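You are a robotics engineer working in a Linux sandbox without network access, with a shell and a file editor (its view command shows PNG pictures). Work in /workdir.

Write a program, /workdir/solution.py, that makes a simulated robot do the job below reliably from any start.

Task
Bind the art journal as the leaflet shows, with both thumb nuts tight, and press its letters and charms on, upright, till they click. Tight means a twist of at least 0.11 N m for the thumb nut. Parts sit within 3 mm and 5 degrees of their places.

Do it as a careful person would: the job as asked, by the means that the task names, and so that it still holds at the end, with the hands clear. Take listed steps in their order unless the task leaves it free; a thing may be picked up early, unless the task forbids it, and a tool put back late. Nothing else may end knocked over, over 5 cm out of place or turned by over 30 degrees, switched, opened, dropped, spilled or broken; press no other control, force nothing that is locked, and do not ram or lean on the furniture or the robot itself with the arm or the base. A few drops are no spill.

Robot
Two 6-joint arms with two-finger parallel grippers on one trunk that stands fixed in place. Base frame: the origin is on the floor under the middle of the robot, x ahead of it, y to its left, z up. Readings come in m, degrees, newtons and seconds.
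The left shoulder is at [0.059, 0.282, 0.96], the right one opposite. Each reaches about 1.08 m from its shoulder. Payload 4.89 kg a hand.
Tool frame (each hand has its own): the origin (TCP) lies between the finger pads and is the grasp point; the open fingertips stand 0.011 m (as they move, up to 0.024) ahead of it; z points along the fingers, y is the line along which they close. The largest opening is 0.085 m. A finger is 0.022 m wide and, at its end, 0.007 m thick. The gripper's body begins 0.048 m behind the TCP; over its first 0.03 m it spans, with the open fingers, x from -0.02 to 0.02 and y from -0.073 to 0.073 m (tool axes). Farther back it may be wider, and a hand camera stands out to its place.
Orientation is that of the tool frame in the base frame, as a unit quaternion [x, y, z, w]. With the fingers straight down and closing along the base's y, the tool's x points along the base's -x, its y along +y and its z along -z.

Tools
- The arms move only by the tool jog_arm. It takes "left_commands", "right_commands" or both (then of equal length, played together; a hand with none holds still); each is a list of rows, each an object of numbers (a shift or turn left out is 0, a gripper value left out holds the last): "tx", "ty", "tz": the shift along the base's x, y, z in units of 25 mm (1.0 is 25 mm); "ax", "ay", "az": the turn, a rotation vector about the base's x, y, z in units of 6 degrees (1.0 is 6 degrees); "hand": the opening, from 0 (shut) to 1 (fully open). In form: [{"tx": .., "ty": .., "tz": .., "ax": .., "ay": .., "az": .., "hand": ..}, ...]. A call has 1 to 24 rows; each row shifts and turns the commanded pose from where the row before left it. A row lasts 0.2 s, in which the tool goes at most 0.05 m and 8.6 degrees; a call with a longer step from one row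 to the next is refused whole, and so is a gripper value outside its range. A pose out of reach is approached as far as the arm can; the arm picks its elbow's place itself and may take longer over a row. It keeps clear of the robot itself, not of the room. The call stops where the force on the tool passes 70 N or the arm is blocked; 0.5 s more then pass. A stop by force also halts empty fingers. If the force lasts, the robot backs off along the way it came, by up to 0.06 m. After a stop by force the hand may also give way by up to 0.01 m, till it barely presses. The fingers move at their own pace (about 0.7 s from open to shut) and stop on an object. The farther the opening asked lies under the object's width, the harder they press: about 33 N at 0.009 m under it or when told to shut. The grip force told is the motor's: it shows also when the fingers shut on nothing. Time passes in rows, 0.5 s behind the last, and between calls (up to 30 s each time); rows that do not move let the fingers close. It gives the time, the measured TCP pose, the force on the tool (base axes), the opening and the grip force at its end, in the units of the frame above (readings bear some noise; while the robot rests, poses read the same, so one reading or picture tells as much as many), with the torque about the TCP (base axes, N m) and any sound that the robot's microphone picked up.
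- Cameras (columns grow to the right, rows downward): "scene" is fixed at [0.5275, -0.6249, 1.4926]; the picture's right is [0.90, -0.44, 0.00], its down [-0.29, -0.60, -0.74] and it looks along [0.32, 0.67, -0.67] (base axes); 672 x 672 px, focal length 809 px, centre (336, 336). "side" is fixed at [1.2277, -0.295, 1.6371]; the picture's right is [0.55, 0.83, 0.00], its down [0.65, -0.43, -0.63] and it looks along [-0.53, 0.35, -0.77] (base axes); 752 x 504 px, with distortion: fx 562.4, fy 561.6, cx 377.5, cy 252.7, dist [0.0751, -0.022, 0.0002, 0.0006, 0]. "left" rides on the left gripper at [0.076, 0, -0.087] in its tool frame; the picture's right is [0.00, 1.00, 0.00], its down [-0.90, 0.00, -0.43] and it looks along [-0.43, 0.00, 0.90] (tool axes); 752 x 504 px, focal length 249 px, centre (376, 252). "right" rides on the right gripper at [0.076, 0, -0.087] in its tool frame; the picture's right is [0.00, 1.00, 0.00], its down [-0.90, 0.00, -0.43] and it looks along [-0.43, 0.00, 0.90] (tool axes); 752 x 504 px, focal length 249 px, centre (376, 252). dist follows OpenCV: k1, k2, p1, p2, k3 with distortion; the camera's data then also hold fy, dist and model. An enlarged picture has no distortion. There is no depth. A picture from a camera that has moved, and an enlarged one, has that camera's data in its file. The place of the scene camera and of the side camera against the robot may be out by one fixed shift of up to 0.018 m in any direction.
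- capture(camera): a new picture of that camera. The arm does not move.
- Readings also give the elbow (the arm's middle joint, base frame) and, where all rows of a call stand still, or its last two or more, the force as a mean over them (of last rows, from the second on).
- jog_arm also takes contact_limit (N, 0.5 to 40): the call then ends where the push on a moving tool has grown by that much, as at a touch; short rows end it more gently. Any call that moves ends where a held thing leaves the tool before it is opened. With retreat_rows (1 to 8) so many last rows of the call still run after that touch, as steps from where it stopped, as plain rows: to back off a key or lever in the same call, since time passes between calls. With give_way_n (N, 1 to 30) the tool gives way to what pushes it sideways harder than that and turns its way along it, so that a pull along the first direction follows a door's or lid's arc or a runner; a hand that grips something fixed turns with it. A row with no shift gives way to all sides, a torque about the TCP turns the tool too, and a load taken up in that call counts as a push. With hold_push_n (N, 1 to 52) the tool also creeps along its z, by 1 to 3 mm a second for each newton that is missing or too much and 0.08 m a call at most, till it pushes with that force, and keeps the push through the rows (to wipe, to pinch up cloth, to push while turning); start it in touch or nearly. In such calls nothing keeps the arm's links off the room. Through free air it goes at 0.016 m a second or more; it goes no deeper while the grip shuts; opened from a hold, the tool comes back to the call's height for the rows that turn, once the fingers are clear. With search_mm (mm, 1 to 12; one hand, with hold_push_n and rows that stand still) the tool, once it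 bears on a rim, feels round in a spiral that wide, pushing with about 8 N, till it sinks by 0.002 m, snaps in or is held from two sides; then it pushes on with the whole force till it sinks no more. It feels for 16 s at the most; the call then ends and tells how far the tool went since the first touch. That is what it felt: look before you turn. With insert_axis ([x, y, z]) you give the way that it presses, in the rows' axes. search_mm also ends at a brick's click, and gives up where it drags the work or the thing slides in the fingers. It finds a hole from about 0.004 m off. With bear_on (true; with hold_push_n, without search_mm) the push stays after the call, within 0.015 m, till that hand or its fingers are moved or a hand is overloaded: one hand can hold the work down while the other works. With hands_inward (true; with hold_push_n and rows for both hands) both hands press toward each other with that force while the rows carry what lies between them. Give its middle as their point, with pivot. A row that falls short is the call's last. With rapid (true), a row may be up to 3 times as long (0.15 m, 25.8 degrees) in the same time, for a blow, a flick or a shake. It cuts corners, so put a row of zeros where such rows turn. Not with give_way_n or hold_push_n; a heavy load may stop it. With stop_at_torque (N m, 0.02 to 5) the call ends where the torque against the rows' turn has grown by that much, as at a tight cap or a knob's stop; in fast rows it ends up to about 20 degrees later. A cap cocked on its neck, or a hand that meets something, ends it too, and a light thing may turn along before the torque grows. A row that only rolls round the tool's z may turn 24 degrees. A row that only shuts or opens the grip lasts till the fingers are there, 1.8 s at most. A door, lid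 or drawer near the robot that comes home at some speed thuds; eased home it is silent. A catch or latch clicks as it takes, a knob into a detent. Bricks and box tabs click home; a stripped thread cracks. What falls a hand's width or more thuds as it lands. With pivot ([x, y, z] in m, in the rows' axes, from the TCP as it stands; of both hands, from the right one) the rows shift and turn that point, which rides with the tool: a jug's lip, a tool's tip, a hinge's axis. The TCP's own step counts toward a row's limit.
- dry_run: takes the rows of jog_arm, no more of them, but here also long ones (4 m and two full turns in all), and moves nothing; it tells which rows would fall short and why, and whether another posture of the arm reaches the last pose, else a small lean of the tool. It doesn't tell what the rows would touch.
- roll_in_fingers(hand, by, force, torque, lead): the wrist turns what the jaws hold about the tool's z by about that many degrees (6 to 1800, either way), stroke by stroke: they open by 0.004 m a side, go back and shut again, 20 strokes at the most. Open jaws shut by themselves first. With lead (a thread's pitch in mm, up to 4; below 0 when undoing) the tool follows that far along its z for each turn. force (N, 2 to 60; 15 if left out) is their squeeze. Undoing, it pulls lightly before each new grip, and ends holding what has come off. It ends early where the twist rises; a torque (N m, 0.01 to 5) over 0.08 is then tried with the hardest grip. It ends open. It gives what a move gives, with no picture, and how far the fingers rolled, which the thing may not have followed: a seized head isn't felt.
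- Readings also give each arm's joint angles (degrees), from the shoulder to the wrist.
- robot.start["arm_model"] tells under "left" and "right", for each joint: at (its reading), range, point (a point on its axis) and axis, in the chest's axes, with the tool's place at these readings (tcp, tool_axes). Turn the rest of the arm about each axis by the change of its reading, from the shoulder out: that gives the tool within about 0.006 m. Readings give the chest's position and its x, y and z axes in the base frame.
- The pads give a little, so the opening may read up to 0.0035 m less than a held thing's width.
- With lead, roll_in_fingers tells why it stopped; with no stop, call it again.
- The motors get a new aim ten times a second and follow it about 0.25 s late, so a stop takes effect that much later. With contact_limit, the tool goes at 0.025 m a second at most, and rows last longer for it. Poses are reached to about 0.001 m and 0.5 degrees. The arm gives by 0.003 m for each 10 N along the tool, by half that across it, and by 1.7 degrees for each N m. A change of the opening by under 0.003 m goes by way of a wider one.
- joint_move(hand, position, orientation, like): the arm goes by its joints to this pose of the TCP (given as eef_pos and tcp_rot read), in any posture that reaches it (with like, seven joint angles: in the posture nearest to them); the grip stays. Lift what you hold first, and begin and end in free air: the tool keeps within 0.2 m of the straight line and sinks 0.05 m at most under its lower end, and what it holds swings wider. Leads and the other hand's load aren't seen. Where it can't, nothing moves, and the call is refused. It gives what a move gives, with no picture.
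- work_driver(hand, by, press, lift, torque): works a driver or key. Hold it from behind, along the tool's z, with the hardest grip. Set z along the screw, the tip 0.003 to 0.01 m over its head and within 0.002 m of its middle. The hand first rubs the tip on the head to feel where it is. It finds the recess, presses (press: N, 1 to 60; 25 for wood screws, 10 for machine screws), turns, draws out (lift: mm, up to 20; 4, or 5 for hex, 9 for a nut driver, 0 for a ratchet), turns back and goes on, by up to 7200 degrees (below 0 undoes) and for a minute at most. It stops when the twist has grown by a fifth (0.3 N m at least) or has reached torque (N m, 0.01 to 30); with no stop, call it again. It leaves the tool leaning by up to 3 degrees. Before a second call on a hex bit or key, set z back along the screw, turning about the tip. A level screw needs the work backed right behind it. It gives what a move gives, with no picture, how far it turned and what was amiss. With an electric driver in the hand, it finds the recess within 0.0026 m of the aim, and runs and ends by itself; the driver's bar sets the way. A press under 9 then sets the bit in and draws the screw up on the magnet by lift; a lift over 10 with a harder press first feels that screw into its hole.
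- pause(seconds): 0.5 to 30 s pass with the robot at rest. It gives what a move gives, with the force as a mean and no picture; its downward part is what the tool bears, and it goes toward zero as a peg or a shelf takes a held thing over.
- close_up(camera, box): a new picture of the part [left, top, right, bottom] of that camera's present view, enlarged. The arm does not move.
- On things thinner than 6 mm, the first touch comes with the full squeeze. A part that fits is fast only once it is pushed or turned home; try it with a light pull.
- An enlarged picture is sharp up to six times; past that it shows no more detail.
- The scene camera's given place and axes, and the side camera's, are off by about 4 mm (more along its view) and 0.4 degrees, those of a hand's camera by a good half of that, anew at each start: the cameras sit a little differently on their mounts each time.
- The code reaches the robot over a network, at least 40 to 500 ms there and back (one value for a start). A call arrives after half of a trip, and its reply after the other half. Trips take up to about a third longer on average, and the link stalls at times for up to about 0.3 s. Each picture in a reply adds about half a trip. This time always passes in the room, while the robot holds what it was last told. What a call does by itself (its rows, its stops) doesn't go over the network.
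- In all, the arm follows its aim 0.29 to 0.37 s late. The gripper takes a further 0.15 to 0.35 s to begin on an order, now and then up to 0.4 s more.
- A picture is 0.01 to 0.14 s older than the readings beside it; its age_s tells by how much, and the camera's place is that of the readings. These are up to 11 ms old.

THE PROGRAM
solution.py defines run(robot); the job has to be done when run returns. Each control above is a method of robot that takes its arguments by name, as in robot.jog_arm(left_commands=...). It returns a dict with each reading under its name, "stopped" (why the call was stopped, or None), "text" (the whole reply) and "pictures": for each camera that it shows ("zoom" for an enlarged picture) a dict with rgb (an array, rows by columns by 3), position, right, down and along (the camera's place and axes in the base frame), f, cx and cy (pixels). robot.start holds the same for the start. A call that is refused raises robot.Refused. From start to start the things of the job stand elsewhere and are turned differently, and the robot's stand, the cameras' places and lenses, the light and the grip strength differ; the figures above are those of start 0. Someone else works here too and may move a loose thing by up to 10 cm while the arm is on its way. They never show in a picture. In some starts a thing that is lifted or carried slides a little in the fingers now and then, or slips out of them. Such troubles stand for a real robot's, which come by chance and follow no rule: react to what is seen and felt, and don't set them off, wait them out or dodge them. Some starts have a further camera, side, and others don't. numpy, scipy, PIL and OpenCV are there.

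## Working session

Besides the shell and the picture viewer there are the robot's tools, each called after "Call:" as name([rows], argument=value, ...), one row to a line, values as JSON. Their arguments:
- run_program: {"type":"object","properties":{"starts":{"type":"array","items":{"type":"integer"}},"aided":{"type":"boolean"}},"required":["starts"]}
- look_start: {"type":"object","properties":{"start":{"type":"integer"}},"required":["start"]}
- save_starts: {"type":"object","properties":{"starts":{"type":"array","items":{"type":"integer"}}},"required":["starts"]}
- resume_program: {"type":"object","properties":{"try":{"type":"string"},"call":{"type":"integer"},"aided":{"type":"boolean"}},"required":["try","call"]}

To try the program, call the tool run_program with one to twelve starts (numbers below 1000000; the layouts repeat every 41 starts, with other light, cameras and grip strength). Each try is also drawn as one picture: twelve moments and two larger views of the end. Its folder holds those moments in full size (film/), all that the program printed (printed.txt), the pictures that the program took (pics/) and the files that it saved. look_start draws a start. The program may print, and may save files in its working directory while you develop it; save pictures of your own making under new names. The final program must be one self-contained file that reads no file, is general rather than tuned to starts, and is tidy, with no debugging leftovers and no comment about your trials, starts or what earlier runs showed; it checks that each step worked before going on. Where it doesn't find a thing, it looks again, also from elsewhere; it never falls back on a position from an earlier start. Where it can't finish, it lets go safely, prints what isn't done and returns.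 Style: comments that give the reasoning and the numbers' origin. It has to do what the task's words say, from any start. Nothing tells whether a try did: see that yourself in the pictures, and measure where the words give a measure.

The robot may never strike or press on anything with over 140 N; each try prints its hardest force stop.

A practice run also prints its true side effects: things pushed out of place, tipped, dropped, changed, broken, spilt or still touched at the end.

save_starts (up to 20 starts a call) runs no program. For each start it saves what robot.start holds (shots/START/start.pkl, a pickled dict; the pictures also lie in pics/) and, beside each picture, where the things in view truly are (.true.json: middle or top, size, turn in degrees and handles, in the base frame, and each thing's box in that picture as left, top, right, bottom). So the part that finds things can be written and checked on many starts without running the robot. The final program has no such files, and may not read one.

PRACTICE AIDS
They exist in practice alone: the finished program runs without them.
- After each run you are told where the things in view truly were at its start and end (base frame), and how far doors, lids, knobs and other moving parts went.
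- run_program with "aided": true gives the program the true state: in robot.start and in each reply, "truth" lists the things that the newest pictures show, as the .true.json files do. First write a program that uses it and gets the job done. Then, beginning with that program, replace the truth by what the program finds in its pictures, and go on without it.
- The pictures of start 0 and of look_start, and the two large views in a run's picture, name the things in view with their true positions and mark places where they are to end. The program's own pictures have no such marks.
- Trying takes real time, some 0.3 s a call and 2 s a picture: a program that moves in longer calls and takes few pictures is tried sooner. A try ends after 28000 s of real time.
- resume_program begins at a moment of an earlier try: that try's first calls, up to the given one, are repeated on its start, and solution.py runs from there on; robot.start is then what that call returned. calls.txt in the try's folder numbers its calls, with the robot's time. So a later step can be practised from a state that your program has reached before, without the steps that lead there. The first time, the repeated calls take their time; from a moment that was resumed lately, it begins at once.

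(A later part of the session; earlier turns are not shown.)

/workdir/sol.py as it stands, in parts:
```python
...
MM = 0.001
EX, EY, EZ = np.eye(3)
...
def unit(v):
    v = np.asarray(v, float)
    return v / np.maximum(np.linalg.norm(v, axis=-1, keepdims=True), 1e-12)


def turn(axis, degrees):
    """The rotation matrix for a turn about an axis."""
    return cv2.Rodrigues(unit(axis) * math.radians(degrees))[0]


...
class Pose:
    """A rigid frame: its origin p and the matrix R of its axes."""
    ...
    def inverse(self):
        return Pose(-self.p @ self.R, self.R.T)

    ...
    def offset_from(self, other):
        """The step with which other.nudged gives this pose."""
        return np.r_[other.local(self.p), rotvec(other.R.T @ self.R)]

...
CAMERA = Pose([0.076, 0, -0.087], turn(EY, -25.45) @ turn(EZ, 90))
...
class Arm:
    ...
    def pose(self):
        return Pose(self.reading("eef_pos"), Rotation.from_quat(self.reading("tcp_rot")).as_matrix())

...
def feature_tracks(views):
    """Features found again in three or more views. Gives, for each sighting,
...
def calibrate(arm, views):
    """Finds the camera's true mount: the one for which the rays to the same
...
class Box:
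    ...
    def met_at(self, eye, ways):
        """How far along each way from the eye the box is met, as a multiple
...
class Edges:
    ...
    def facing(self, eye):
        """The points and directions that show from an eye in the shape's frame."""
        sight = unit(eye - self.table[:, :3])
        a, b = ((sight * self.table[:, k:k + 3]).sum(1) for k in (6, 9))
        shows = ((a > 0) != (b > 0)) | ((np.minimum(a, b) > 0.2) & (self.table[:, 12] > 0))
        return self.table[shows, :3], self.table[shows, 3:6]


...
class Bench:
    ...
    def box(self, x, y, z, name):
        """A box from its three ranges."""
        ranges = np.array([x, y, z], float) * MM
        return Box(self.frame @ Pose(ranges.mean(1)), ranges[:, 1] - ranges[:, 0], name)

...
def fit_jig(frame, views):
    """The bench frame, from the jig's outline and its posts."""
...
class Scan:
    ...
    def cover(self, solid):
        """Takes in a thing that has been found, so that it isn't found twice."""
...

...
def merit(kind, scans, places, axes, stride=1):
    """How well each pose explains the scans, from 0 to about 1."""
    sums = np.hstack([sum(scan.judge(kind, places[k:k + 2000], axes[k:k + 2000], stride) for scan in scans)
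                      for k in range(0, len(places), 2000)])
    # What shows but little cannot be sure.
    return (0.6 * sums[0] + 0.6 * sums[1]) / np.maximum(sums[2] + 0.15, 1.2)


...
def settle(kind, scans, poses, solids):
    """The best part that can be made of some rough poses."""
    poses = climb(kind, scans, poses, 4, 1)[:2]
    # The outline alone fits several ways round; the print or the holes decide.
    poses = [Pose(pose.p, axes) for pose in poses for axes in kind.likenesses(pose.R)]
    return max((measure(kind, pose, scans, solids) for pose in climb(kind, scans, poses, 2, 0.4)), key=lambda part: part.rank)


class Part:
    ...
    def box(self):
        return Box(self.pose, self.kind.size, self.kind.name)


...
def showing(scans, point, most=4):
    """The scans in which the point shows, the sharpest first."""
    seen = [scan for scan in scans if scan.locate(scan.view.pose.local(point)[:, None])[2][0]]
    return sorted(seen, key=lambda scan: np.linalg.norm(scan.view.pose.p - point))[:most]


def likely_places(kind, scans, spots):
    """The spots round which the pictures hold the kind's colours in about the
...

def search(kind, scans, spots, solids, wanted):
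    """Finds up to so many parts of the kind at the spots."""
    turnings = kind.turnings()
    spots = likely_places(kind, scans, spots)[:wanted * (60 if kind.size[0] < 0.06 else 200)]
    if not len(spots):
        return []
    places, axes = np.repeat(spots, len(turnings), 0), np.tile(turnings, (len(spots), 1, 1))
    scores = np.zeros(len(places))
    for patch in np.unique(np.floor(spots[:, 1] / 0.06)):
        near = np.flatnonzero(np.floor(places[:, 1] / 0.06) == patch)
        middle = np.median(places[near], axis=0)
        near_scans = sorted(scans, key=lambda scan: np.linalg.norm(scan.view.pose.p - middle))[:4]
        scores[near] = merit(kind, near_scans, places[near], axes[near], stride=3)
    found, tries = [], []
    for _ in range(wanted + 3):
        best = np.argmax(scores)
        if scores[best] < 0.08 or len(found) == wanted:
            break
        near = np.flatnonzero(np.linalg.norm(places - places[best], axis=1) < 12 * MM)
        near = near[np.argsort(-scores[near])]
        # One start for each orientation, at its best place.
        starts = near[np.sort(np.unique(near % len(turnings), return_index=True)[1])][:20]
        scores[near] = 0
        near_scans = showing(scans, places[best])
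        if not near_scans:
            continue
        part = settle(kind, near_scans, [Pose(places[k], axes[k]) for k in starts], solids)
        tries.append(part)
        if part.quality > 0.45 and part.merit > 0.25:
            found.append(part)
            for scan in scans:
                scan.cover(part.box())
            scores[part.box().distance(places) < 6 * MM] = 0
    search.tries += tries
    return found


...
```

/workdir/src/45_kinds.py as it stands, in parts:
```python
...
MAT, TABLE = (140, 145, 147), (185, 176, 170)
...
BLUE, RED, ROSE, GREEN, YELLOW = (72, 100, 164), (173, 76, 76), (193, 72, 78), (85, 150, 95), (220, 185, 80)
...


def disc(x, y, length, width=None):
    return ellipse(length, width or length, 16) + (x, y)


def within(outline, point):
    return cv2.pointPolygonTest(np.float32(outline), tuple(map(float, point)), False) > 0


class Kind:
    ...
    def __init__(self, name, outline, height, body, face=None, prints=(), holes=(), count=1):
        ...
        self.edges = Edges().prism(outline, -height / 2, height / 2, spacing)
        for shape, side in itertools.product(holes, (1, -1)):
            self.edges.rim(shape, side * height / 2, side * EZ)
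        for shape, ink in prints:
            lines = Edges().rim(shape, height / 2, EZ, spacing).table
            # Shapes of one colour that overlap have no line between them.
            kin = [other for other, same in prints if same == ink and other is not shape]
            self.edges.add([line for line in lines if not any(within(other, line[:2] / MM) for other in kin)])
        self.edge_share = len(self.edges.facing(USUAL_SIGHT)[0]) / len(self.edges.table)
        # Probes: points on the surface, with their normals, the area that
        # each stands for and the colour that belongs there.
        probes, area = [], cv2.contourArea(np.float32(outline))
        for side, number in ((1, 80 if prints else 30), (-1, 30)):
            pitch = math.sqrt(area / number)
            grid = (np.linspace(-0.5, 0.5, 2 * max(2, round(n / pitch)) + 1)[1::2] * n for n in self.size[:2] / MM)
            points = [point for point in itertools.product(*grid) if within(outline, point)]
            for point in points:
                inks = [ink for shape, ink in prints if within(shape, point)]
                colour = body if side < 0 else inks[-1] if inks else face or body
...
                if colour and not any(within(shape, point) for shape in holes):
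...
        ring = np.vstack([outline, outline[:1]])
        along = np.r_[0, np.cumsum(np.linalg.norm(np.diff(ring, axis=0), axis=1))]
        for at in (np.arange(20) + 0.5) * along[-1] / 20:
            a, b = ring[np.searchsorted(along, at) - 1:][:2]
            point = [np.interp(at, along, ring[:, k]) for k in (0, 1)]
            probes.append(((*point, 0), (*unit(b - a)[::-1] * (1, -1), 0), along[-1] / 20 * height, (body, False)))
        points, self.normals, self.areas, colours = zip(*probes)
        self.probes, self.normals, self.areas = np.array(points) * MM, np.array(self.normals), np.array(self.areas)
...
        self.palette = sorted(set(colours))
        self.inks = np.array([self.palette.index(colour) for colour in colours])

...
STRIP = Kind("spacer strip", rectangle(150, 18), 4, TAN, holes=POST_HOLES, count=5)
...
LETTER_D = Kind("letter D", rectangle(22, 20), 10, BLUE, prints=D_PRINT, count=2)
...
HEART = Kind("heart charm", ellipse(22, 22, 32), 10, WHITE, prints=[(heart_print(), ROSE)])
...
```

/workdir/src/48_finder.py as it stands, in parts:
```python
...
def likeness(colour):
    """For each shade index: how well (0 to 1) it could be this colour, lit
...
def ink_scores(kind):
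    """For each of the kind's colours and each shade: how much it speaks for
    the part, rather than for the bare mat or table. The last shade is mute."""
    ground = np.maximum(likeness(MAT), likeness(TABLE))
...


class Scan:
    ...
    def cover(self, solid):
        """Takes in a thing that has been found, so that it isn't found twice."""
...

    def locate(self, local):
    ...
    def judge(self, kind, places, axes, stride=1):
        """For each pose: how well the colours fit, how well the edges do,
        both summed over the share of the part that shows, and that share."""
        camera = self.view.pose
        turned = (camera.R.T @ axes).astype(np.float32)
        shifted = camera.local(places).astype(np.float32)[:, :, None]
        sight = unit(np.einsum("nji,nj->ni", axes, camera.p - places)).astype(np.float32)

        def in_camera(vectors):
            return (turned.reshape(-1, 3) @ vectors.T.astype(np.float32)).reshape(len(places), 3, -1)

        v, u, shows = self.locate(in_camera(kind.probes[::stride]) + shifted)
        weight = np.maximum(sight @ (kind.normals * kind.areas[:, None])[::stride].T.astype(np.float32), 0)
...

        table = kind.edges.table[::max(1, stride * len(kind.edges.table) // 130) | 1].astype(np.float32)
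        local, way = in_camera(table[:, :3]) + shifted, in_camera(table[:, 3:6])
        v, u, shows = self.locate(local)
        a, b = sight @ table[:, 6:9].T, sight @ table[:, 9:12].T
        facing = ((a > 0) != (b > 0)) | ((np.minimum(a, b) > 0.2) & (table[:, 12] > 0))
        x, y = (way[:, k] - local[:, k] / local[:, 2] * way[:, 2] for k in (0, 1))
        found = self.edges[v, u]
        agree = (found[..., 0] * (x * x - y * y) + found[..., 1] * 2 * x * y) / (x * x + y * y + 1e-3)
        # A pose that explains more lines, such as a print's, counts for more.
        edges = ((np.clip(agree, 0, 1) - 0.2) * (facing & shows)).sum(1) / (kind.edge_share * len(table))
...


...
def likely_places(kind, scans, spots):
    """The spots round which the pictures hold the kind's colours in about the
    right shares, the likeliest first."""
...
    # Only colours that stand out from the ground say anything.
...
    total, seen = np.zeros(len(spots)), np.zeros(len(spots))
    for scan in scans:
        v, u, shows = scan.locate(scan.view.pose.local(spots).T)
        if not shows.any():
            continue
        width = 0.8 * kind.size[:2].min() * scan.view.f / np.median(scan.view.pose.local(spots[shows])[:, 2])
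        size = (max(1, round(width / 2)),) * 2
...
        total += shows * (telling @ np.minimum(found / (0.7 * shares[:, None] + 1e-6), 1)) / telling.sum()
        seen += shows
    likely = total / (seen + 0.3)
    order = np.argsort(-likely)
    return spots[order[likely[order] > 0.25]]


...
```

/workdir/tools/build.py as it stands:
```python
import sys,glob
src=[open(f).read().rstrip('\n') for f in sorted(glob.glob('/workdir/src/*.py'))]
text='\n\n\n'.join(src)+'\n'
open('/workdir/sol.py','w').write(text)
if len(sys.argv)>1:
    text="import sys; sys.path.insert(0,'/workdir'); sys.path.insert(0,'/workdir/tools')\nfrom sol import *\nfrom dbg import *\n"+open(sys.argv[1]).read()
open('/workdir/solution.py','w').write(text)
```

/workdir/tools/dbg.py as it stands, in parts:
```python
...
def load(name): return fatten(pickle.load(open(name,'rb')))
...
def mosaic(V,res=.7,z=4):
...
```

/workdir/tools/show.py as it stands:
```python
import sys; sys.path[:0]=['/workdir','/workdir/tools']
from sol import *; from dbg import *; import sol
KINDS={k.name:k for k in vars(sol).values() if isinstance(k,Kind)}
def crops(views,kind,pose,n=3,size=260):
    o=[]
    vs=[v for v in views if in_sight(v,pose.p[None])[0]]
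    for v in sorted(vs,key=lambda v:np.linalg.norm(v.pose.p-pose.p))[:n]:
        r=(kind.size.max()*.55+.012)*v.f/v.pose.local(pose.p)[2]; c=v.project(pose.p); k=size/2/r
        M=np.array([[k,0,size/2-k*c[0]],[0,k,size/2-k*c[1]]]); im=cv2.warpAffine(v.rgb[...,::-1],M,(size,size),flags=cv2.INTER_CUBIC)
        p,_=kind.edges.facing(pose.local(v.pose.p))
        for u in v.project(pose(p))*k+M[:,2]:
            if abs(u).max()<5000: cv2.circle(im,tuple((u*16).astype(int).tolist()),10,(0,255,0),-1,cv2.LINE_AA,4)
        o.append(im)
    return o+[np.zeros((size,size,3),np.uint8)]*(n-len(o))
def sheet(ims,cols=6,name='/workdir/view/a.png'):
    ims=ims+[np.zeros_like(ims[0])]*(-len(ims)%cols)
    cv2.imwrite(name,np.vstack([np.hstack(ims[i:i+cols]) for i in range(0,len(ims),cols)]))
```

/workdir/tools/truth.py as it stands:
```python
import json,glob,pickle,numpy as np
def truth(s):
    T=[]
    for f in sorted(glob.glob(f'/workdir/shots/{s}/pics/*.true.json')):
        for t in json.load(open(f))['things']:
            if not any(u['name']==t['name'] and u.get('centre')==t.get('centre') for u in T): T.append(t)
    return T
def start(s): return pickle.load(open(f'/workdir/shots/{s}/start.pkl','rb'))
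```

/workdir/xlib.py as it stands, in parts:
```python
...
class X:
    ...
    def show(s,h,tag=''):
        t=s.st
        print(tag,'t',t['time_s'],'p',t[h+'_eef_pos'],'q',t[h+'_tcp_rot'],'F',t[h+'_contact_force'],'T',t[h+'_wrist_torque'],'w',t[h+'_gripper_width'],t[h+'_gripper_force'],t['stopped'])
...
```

View /workdir/view/a.png

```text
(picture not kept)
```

```bash
cd /workdir; python3 - <<'E'
p='src/48_finder.py'; s=open(p).read()
s=s.replace('''    return np.array([np.r_[likeness(colour) - 0.4 * ground - 0.2, 0] for colour in kind.palette], np.float32)
''','''    scores = {colour: np.r_[likeness(colour) - 0.4 * ground - 0.2, 0] for colour, _ in kind.palette}
    # Amid the print, any of its colours is half right: a pose that is a
    # little out must still beat one that shows the part's bare back.
    inks = [np.r_[likeness(colour) * 0.8 - 0.2, 0] for colour, amid in kind.palette if amid]
    return np.array([(scores[colour] + np.max(inks, axis=0)) / 2 if amid else scores[colour]
                     for colour, amid in kind.palette], np.float32)
''')
s=s.replace("        self.depth = np.minimum(self.depth, solid.met_at(self.view.pose.p, self.ways) - 4.5 * MM)\n",
"        self.depth[np.isfinite(solid.met_at(self.view.pose.p, self.ways))] = 0\n")
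s=s.replace('''        weight *= shows / weight.sum(1, keepdims=True)
        colours = (weight * ink_scores(kind)[kind.inks[::stride], self.shades[v, u]]).sum(1)
''','''        share = (weight * shows).sum(1) / weight.sum(1)
        colours = (weight * shows * ink_scores(kind)[kind.inks[::stride], self.shades[v, u]]).sum(1) * stride / kind.area
''').replace("return np.array([colours, edges, weight.sum(1)])","return np.array([colours, edges, share])")
old=s[s.index('    facing = np.maximum(kind.normals @ unit'):s.index('    total, seen = np.zeros')]
new='''    facing = np.maximum(kind.normals @ USUAL_SIGHT, 0) * kind.areas
    colours = sorted({colour for colour, _ in kind.palette})
    shares = np.bincount([colours.index(kind.palette[ink][0]) for ink in kind.inks], facing) / kind.area
    # Only colours that stand out from the ground say anything.
    marks = [np.r_[np.maximum(likeness(colour) - likeness(MAT), 0), 0].astype(np.float32) for colour in colours]
    telling = np.sqrt(shares) * [mark.max() ** 4 for mark in marks]
'''
s=s.replace(old,new)
s=s.replace('''        found = np.array([cv2.blur(np.maximum(scores, 0)[scan.shades[::2, ::2]], size)[v // 2, u // 2]
                          for scores in ink_scores(kind)])
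''','''        found = np.array([cv2.blur(mark[scan.shades[::2, ::2]], size)[v // 2, u // 2] for mark in marks])
''')
s=s.replace('''        self.depth[np.isfinite(solid.met_at(self.view.pose.p, self.ways))] = 0
''','''        self.depth[np.isfinite(solid.met_at(self.view.pose.p, self.ways))] = 0
''')
open(p,'w').write(s)
p='src/45_kinds.py'; s=open(p).read()
s=s.replace("len(self.edges.facing(np.array([0.3, 0.2, 1]))[0])","len(self.edges.facing(USUAL_SIGHT)[0])")
s=s.replace("\n\ndef disc(","USUAL_SIGHT = unit([0.3, 0.2, 1])\n\n\ndef disc(")
s=s.replace('''                if colour and not any(within(shape, point) for shape in holes):
                    probes.append(((*point, side * height / 2), side * EZ, area / len(points), colour))
''','''                amid = side > 0 and bool(prints) and within(0.75 * outline, point)
                if colour and not any(within(shape, point) for shape in holes):
                    probes.append(((*point, side * height / 2), side * EZ, area / len(points), (colour, amid)))
''').replace("along[-1] / 20 * height, body))","along[-1] / 20 * height, (body, False)))")
s=s.replace("        self.palette = sorted(set(colours))\n","        self.area = np.maximum(self.normals @ USUAL_SIGHT, 0) @ self.areas\n        self.palette = sorted(set(colours))\n")
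open(p,'w').write(s)
E
python3 tools/build.py; python3 tools/ev.py 0 1 2 3 4 5 6 7 8 9 10 11 > /tmp/o.txt; grep -v "^   err" /tmp/o.txt
```

```text
0 scan 1.1 MISSING spacer strip MISSING books charm
   [books charm X m0.19 s0.31 e99.0 t164/0]
   [books charm X m0.20 s0.27 e99.0 t171/0]
   [books charm X m0.21 s0.27 e99.0 t160/0]
   [books charm X m0.19 s0.24 e99.0 t161/0] 
1 scan 1.0
   [bear charm m0.60 s0.58 e99.0 t1/0]
   [thumb nut m0.37 s0.70 e1.1 t7/0] 
2 scan 0.9
   [thumb nut m0.68 s0.82 e1.2 t7/0] 
3 scan 1.0
   [spacer strip m0.77 s0.80 e1.4 t7/0]
   [bear charm m0.53 s0.58 e99.0 t1/0] 
4 scan 0.9 
5 scan 0.9 MISSING spacer strip
   [thumb nut m0.41 s0.68 e1.7 t56/0] 
6 scan 1.0
   [bear charm m0.59 s0.58 e99.0 t3/0]
   [thumb nut m0.56 s0.84 e3.0 t3/0] 
7 scan 0.9 
8 scan 0.9
   [letter A m0.49 s0.76 e3.0 t2/0] 
9 scan 0.8 MISSING spacer strip 
10 scan 0.9 MISSING spacer strip
   [bear charm m0.63 s0.49 e99.0 t1/0] 
11 scan 0.9
   [spacer strip m0.74 s0.68 e4.6 t3/0]
   [spacer strip m0.61 s0.52 e2.9 t9/0]
   [thumb nut m0.56 s0.62 e1.2 t5/0] 
```

View /workdir/view/a.png

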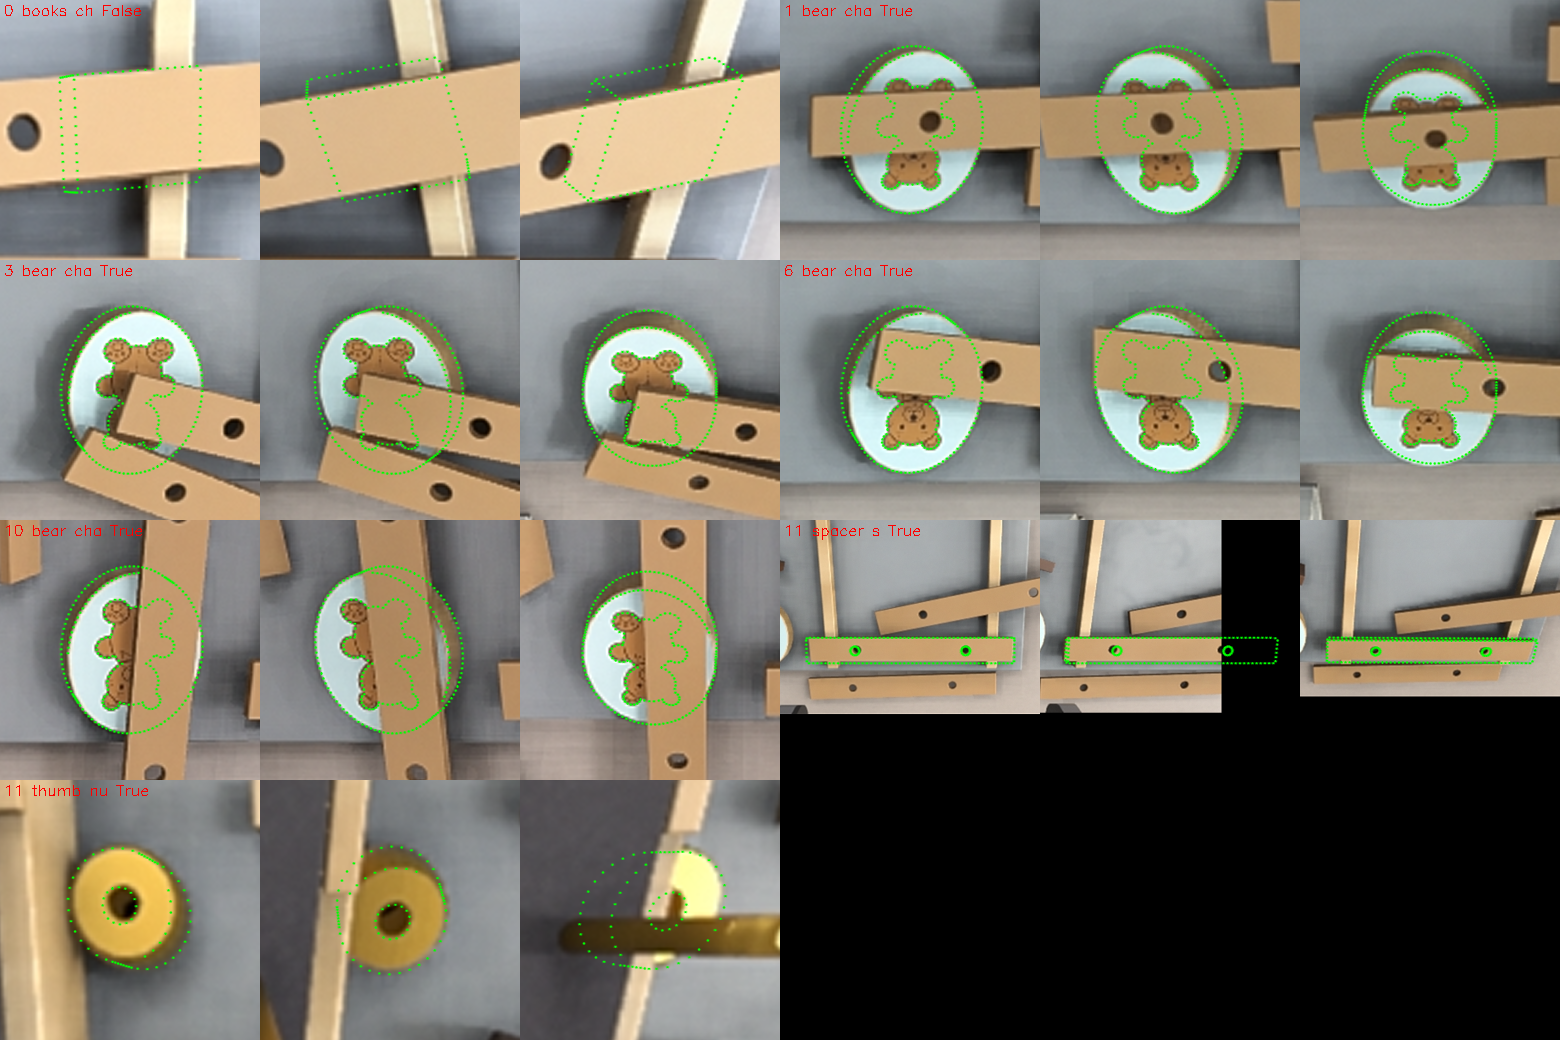

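```bash
cd /workdir; python3 - <<'E'
p='src/48_finder.py'; s=open(p).read()
s=s[:s.index('def search(')]+'''def search(kind, scans, spots, solids, wanted):
    """Finds up to so many parts of the kind at the spots."""
    turnings, found, misses = kind.turnings(), [], 0
    while len(found) < wanted and misses < 5:
        likely = likely_places(kind, scans, spots)
        if not len(likely):
            break
        # The likeliest spot is somewhere on the part; its middle is near.
        near = likely[np.linalg.norm(likely - likely[0], axis=1) < 0.55 * kind.size.max()]
        near = near[::max(1, len(near) // 150)] if kind.size[0] > 0.06 else near[:40]
        places, axes = np.repeat(near, len(turnings), 0), np.tile(turnings, (len(near), 1, 1))
        scores = merit(kind, showing(scans, likely[0]), places, axes, stride=3)
        best = places[np.argmax(scores)]
        order = [k for k in np.argsort(-scores)[:2000] if np.linalg.norm(places[k] - best) < 12 * MM]
        # One start for each orientation, at its best place.
        starts = np.array(order)[np.sort(np.unique(np.array(order) % len(turnings), return_index=True)[1])][:20]
        part = settle(kind, showing(scans, best), [Pose(places[k], axes[k]) for k in starts], solids)
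        search.tries.append(part)
        if part.quality > 0.45 and part.merit > 0.25:
            found.append(part)
            for scan in scans:
                scan.cover(part.box())
        else:
            misses += 1
            spots = spots[(np.linalg.norm(spots - likely[0], axis=1) > 15 * MM) & (np.linalg.norm(spots - best, axis=1) > 8 * MM)]
    return found


search.tries = []
'''
open(p,'w').write(s)
E
python3 tools/build.py; python3 tools/ev.py 0 1 2 3 4 5 6 7 8 9 10 11 18 21 22 > /tmp/o.txt; cat /tmp/o.txt
cat > /tmp/c.py <<'E'
import sys; sys.path[:0]=['/workdir','/workdir/tools']
from sol import *; from dbg import *
class A: pass
for s in (11,8,9,5,4,6,0):
    V=load(f'/workdir/runs/014_start{s}/V.pkl'); v=V['cal'][0]; m=v.tool.inverse()@v.pose
    f=np.r_[[1000]*3,[57.3]*3]
    print(s,m.offset_from(CAMERA)*f, 'n',len(feature_tracks(V['cal'])[0]))
    a=A(); a.mount=m; vs=V['cal']+V['survey']+[w for _,c in V['close'] for w in c]; ok=calibrate(a,vs); print('   ',ok,a.mount.offset_from(m)*f,(fit_jig(V['frame'],vs[:9]).pose.p-V['K'])*1000)
E
python3 /tmp/c.py
```

```text
0 scan 1.0 
   err [ 0.3   0.08 -0.28] [0.26 0.26 0.35] frame [ 0.02 -0.3  -0.43] 5.8s
1 scan 1.0
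   [bear charm m0.61 s0.58 e99.0 t1/0]
   [thumb nut m0.51 s0.60 e1.9 t56/0] 
   err [0.23 0.14 0.14] [0.6  0.23 0.9 ] frame [ 0.27 -0.19  0.09] 5.8s
2 scan 0.9
   [thumb nut m0.69 s0.83 e1.2 t7/0] 
   err [ 0.32  0.08 -0.27] [0.25 0.31 0.42] frame [ 0.27  0.02 -0.23] 5.6s
3 scan 0.9
   [spacer strip m0.78 s0.82 e1.2 t6/0]
   [bear charm m0.54 s0.54 e99.0 t1/0] 
   err [ 0.15 -0.45 -0.46] [0.49 0.3  0.55] frame [-0.04 -0.55 -0.68] 5.9s
4 scan 0.9 
   err [ 0.5   0.04 -1.03] [0.25 0.22 0.32] frame [ 0.28 -0.19 -0.77] 6.0s
5 scan 0.9
   [spacer strip m0.58 s0.51 e34.4 t1/0]
   [spacer strip m0.31 s0.48 e32.4 t0/0]
   [thumb nut m0.42 s0.66 e1.4 t57/0] 
   err [ 0.86  0.25 -1.03] [0.22 0.54 0.52] frame [ 0.26 -0.05 -0.67] 5.2s
6 scan 0.9
   [bear charm m0.63 s0.59 e99.0 t1/0]
   [thumb nut m0.56 s0.81 e2.8 t6/0] 
   err [ 0.89  0.55 -0.9 ] [0.33 0.24 0.64] frame [ 0.31 -0.04 -0.11] 5.2s
7 scan 0.9 
   err [ 0.69  0.26 -0.49] [0.2  0.11 0.37] frame [ 0.33 -0.1  -0.57] 5.5s
8 scan 0.9
   [letter A m0.49 s0.76 e2.9 t2/0] 
   err [-0.99  0.12  0.97] [0.46 0.21 0.98] frame [-0.53  0.11  0.29] 5.5s
9 scan 0.9 
   err [ 1.05 -0.21 -0.89] [0.25 0.26 0.54] frame [ 0.41 -0.55 -0.78] 5.5s
10 scan 0.9
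   [bear charm m0.63 s0.49 e99.0 t1/0] 
   err [-0.04  0.47  0.39] [0.21 0.2  0.55] frame [-0.02  0.43  0.33] 5.4s
11 scan 0.9
   [spine bar m0.47 s0.74 e3.3 t89/90]
   [spacer strip m0.73 s0.68 e4.6 t3/0]
   [spacer strip m0.61 s0.53 e2.5 t8/0]
   [thumb nut m0.55 s0.61 e1.6 t5/0] 
   err [0.44 0.09 0.8 ] [1.08 0.52 1.75] frame [ 0.41 -0.28 -0.92] 5.3s
18 scan 0.9 MISSING letter D
   [letter D X m0.11 s0.58 e217.0 t111/0]
   [letter D X m0.01 s0.33 e227.8 t96/0]
   [letter D X m0.01 s0.87 e6.5 t91/90]
   [letter D X m0.07 s0.88 e16.5 t91/90]
   [letter D X m0.08 s0.49 e214.1 t73/0] 
   err [ 0.49 -0.17 -0.57] [0.24 0.11 0.49] frame [ 0.12 -0.31 -0.58] 6.1s
21 scan 0.9 MISSING spacer strip
   [spacer strip X m0.27 s0.31 e75.5 t26/0]
   [spacer strip X m0.27 s0.31 e75.1 t26/0]
   [spacer strip X m0.27 s0.31 e75.8 t27/0]
   [spacer strip X m0.26 s0.32 e74.7 t29/0]
   [spacer strip X m0.27 s0.31 e75.4 t26/0] MISSING books charm
   [books charm X m0.32 s0.32 e99.0 t98/0]
   [books charm X m0.20 s0.15 e99.0 t172/0]
   [books charm X m0.15 s0.21 e99.0 t120/0]
   [books charm X m0.28 s0.22 e99.0 t2/0]
   [books charm X m0.18 s0.18 e99.0 t120/0] 
   err [ 0.65 -0.18 -0.48] [0.45 0.31 0.52] frame [ 0.3  -0.28 -0.11] 7.6s
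22 scan 0.9
   [heart charm m0.51 s0.82 e99.0 t141/0] 
   err [ 0.12 -0.06 -0.7 ] [0.19 0.47 0.48] frame [-0.24 -0.27 -0.79] 4.7s
11 [-2.59 -0.57  1.11  0.29 -0.22 -0.2 ] n 1377
    True [ 0.17 -0.03 -1.83  0.02 -0.03  0.1 ] [-0.13  0.14 -0.34]
8 [-0.03 -0.07 -2.88 -0.17 -0.07 -0.05] n 1497
    True [-0.07  0.04  1.56 -0.02  0.    0.01] [-0.1  -0.07 -0.16]
9 [ 0.29 -2.79  1.    0.06  0.1   0.1 ] n 1671
    True [ 0.25 -0.41 -1.5  -0.   -0.04  0.02] [-0.05 -0.18 -0.37]
5 [-0.43  0.63 -2.41  0.14  0.13  0.1 ] n 1293
    True [ 0.11 -0.31 -1.38 -0.02 -0.02 -0.05] [-0.09  0.17 -0.15]
4 [-1.59  0.96  7.83  0.15 -0.04 -0.08] n 698
    True [-0.14 -0.02 -0.95  0.04  0.03 -0.01] [-0.06 -0.08 -0.62]
6 [ 0.75  2.01 -2.08  0.16  0.16  0.17] n 1043
    True [ 0.08 -0.31 -1.75 -0.   -0.01 -0.01] [-0.31  0.24  0.29]
0 [ 1.88  1.03  2.65 -0.07  0.05 -0.2 ] n 1343
    True [-0.1  -0.16 -0.62 -0.    0.01 -0.02] [-0.18 -0.2  -0.33]
```

```bash
cd /workdir
cat > /tmp/c.py <<'E'
import sys; sys.path[:0]=['/workdir','/workdir/tools']
from show import *; from truth import *
ims=[]
for s,p,k in ((5,(111,330,-2),STRIP),(18,(-116,225,1),LETTER_D),(21,(55,428,-1),STRIP),(21,(-25,380,10),STRIP)):
    V=load(f'/workdir/runs/{"014" if s<12 else "013"}_start{s}/V.pkl'); ims+=crops(V['survey'],k,Pose(V['frame'](np.array(p)*MM),turn(EZ,90)))
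F=load('/tmp/found.pkl')
V=load('/workdir/runs/013_start22/V.pkl'); ims+=crops(V['survey'],HEART,[p for n,p in F[22] if n.startswith('heart')][0])
V=load('/workdir/runs/014_start5/V.pkl'); ims+=crops(V['survey'],STRIP,[p for n,p in F[5] if n.startswith('spacer')][3])
sheet(ims)
im=cv2.imread('/workdir/view/a.png'); m=mosaic(load('/workdir/runs/013_start21/V.pkl'),.6); 
cv2.imwrite('/workdir/view/a.png',np.vstack([im,np.pad(m,((0,0),(0,im.shape[1]-m.shape[1]),(0,0)))]))
E
python3 /tmp/c.py
```

```text
(no output)
```

View /workdir/view/a.png

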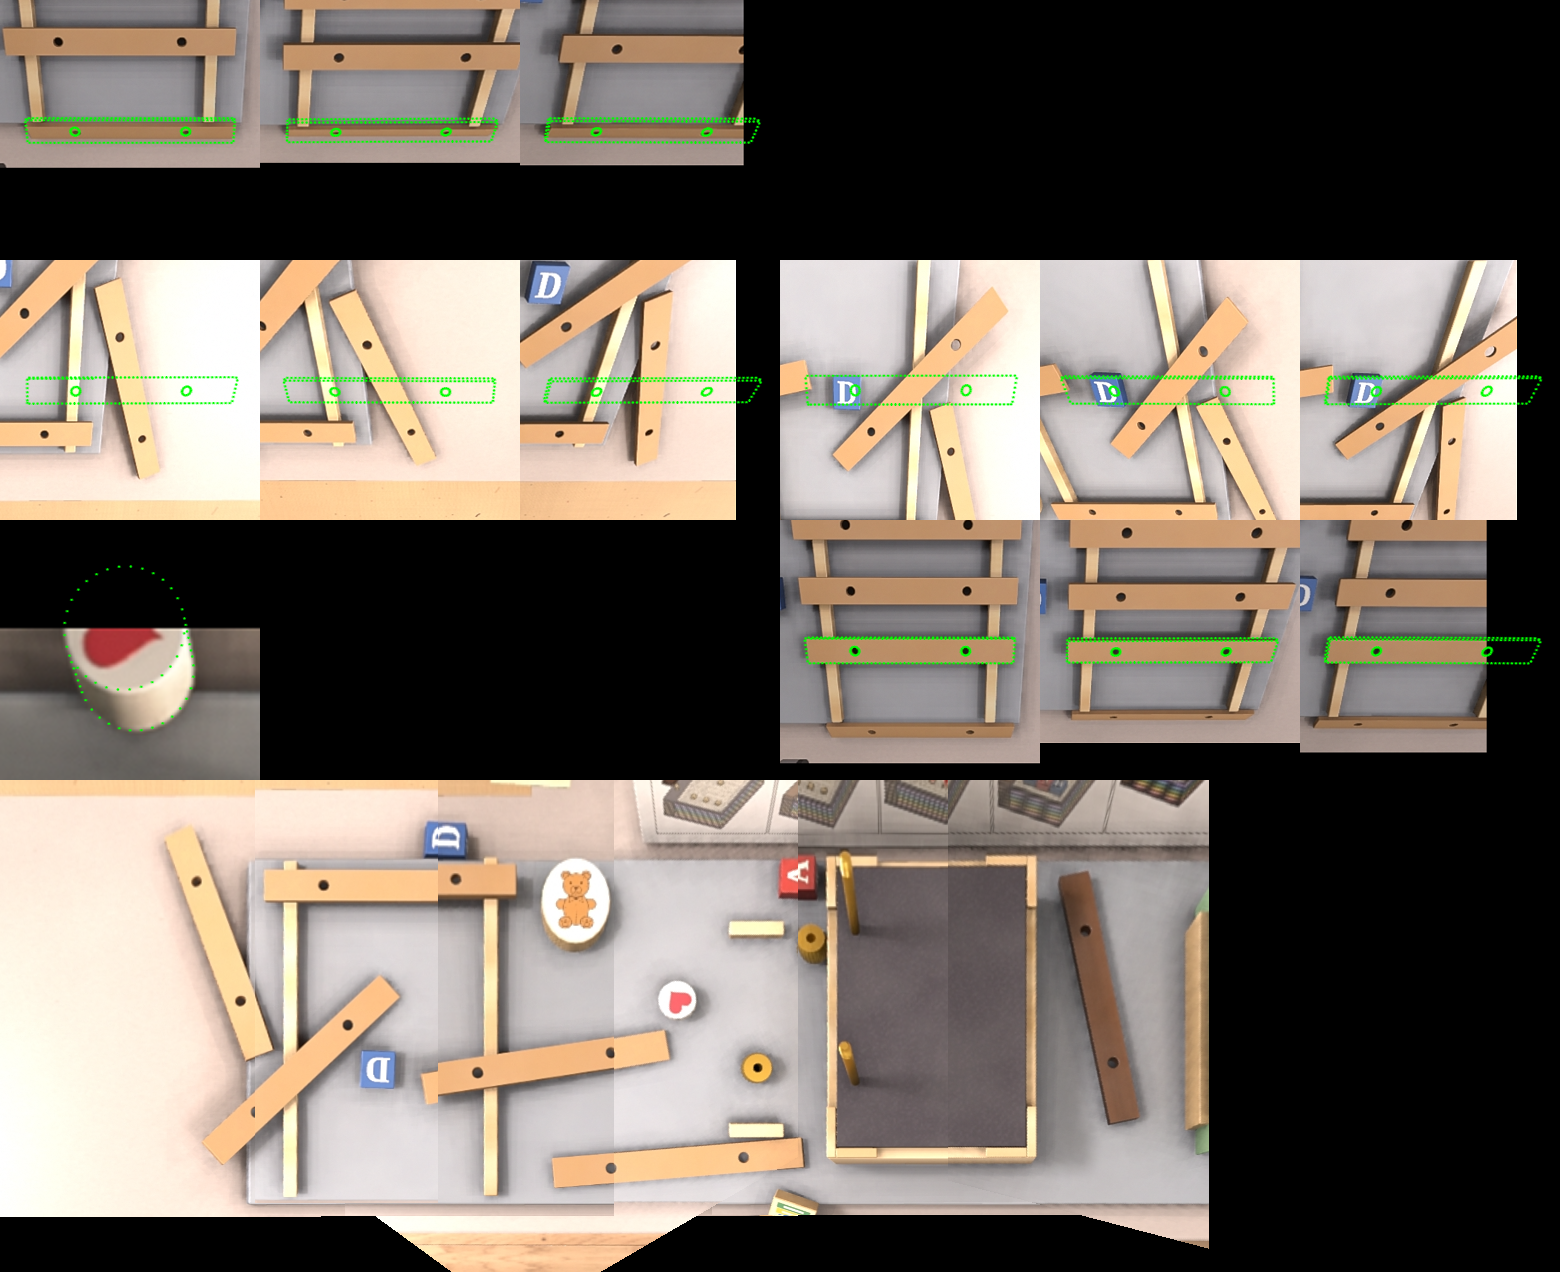

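```bash
cd /workdir; python3 - <<'E'
import sys; sys.path[:0]=['tools']
from truth import start
s=start(0); print(s['arm_model']['left']['range'], list(s.keys()))
E
grep -h "left the tool" runs/01[56]_*/log.txt | head -2 | cut -c1-400; grep -h "TEXT" runs/017_start4/log.txt | cut -c1-520 | sed -n '1,2p;6,7p'; head -5 runs/017_start4/calls.txt | cut -c1-200
```

```text
[[-170.0, 170.0], [-95.0, 112.0], [0.0, 0.0], [2.0, 164.0], [-66.0, 273.0], [-170.0, 170.0], [-175.0, 175.0]] ['stopped', 'text', 'time_s', 'left_eef_pos', 'left_tcp_rot', 'left_contact_force', 'left_wrist_torque', 'left_gripper_width', 'left_gripper_force', 'left_joint angles', 'left_elbow', 'right_eef_pos', 'right_tcp_rot', 'right_contact_force', 'right_wrist_torque', 'right_gripper_width', 'right_gripper_force', 'right_joint angles', 'right_elbow', 'chest position', 'chest axes', 'pictures', 'arm_model']
hover t 36.7 p [636.6 -70.2 966.7] F [-0.4, 0.5, -0.1] T [-0.01, 0.0, 0.0] w 0.0 32.5 stopped in row 11 (right hand): the held thing left the tool; the commanded pose is now th {}
   TEXT time_s: 368.6 left_eef_pos: [0.6681, 0.1035, 0.8961] left_tcp_rot: [0.892, 0.452, 0.0, 0.002] left_contact_force: [-1.0, 0.7, 2.1] left_wrist_torque: [-0.02, -0.02, 0.07] left_gripper_width: 0.0168 left_gripper_force: 39.9 left_joint angles: [16.2, 31.9, 0.0, 85.9, 117.9, 89.9, -110.1] left_elbow: [0.2753, 0.3514, 1.3213] right_ {}
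   TEXT time_s: 418.8 left_eef_pos: [0.6679, 0.1041, 0.8953] left_tcp_rot: [0.893, 0.451, -0.005, 0.002] left_contact_force: [0.2, -0.5, 0.5] left_mean force: [-0.07, -0.16, 0.2] left_wrist_torque: [0.01, 0.01, 0.03] left_gripper_width: 0.0262 left_gripper_force: 0.1 left_joint angles: [16.0, 32.0, 0.0, 85.7, 117.5, 89.4, -110.4] left_e {'fingers rolled': 720.0, 'strokes': 5}
   TEXT time_s: 595.5 left_eef_pos: [0.6588, 0.0239, 0.8807] left_tcp_rot: [0.712, 0.702, 0.0, -0.009] left_contact_force: [-0.2, -0.5, 0.7] left_wrist_torque: [-0.01, -0.04, 0.0] left_gripper_width: 0.022 left_gripper_force: 40.0 left_joint angles: [22.9, 37.4, 0.0, 78.8, 115.3, 90.4, -67.9] left_elbow: [0.2944, 0.3114, 1.2953] right_e {'heard': 'snap'}
   TEXT time_s: 597.3 left_eef_pos: [0.6589, 0.0237, 0.8802] left_tcp_rot: [0.711, 0.703, 0.001, -0.009] left_contact_force: [-1.3, -0.9, 5.5] left_mean force: [-0.8, -0.22, 4.33] left_wrist_torque: [0.09, 0.01, 0.02] left_gripper_width: 0.022 left_gripper_force: 39.6 left_joint angles: [22.9, 37.5, 0.0, 78.8, 115.3, 90.5, -67.8] left_e {}
1 2.1 s jog_arm
2 3.9 s jog_arm
3 4.1 s close_up
4 7.5 s jog_arm
5 7.7 s close_up
```

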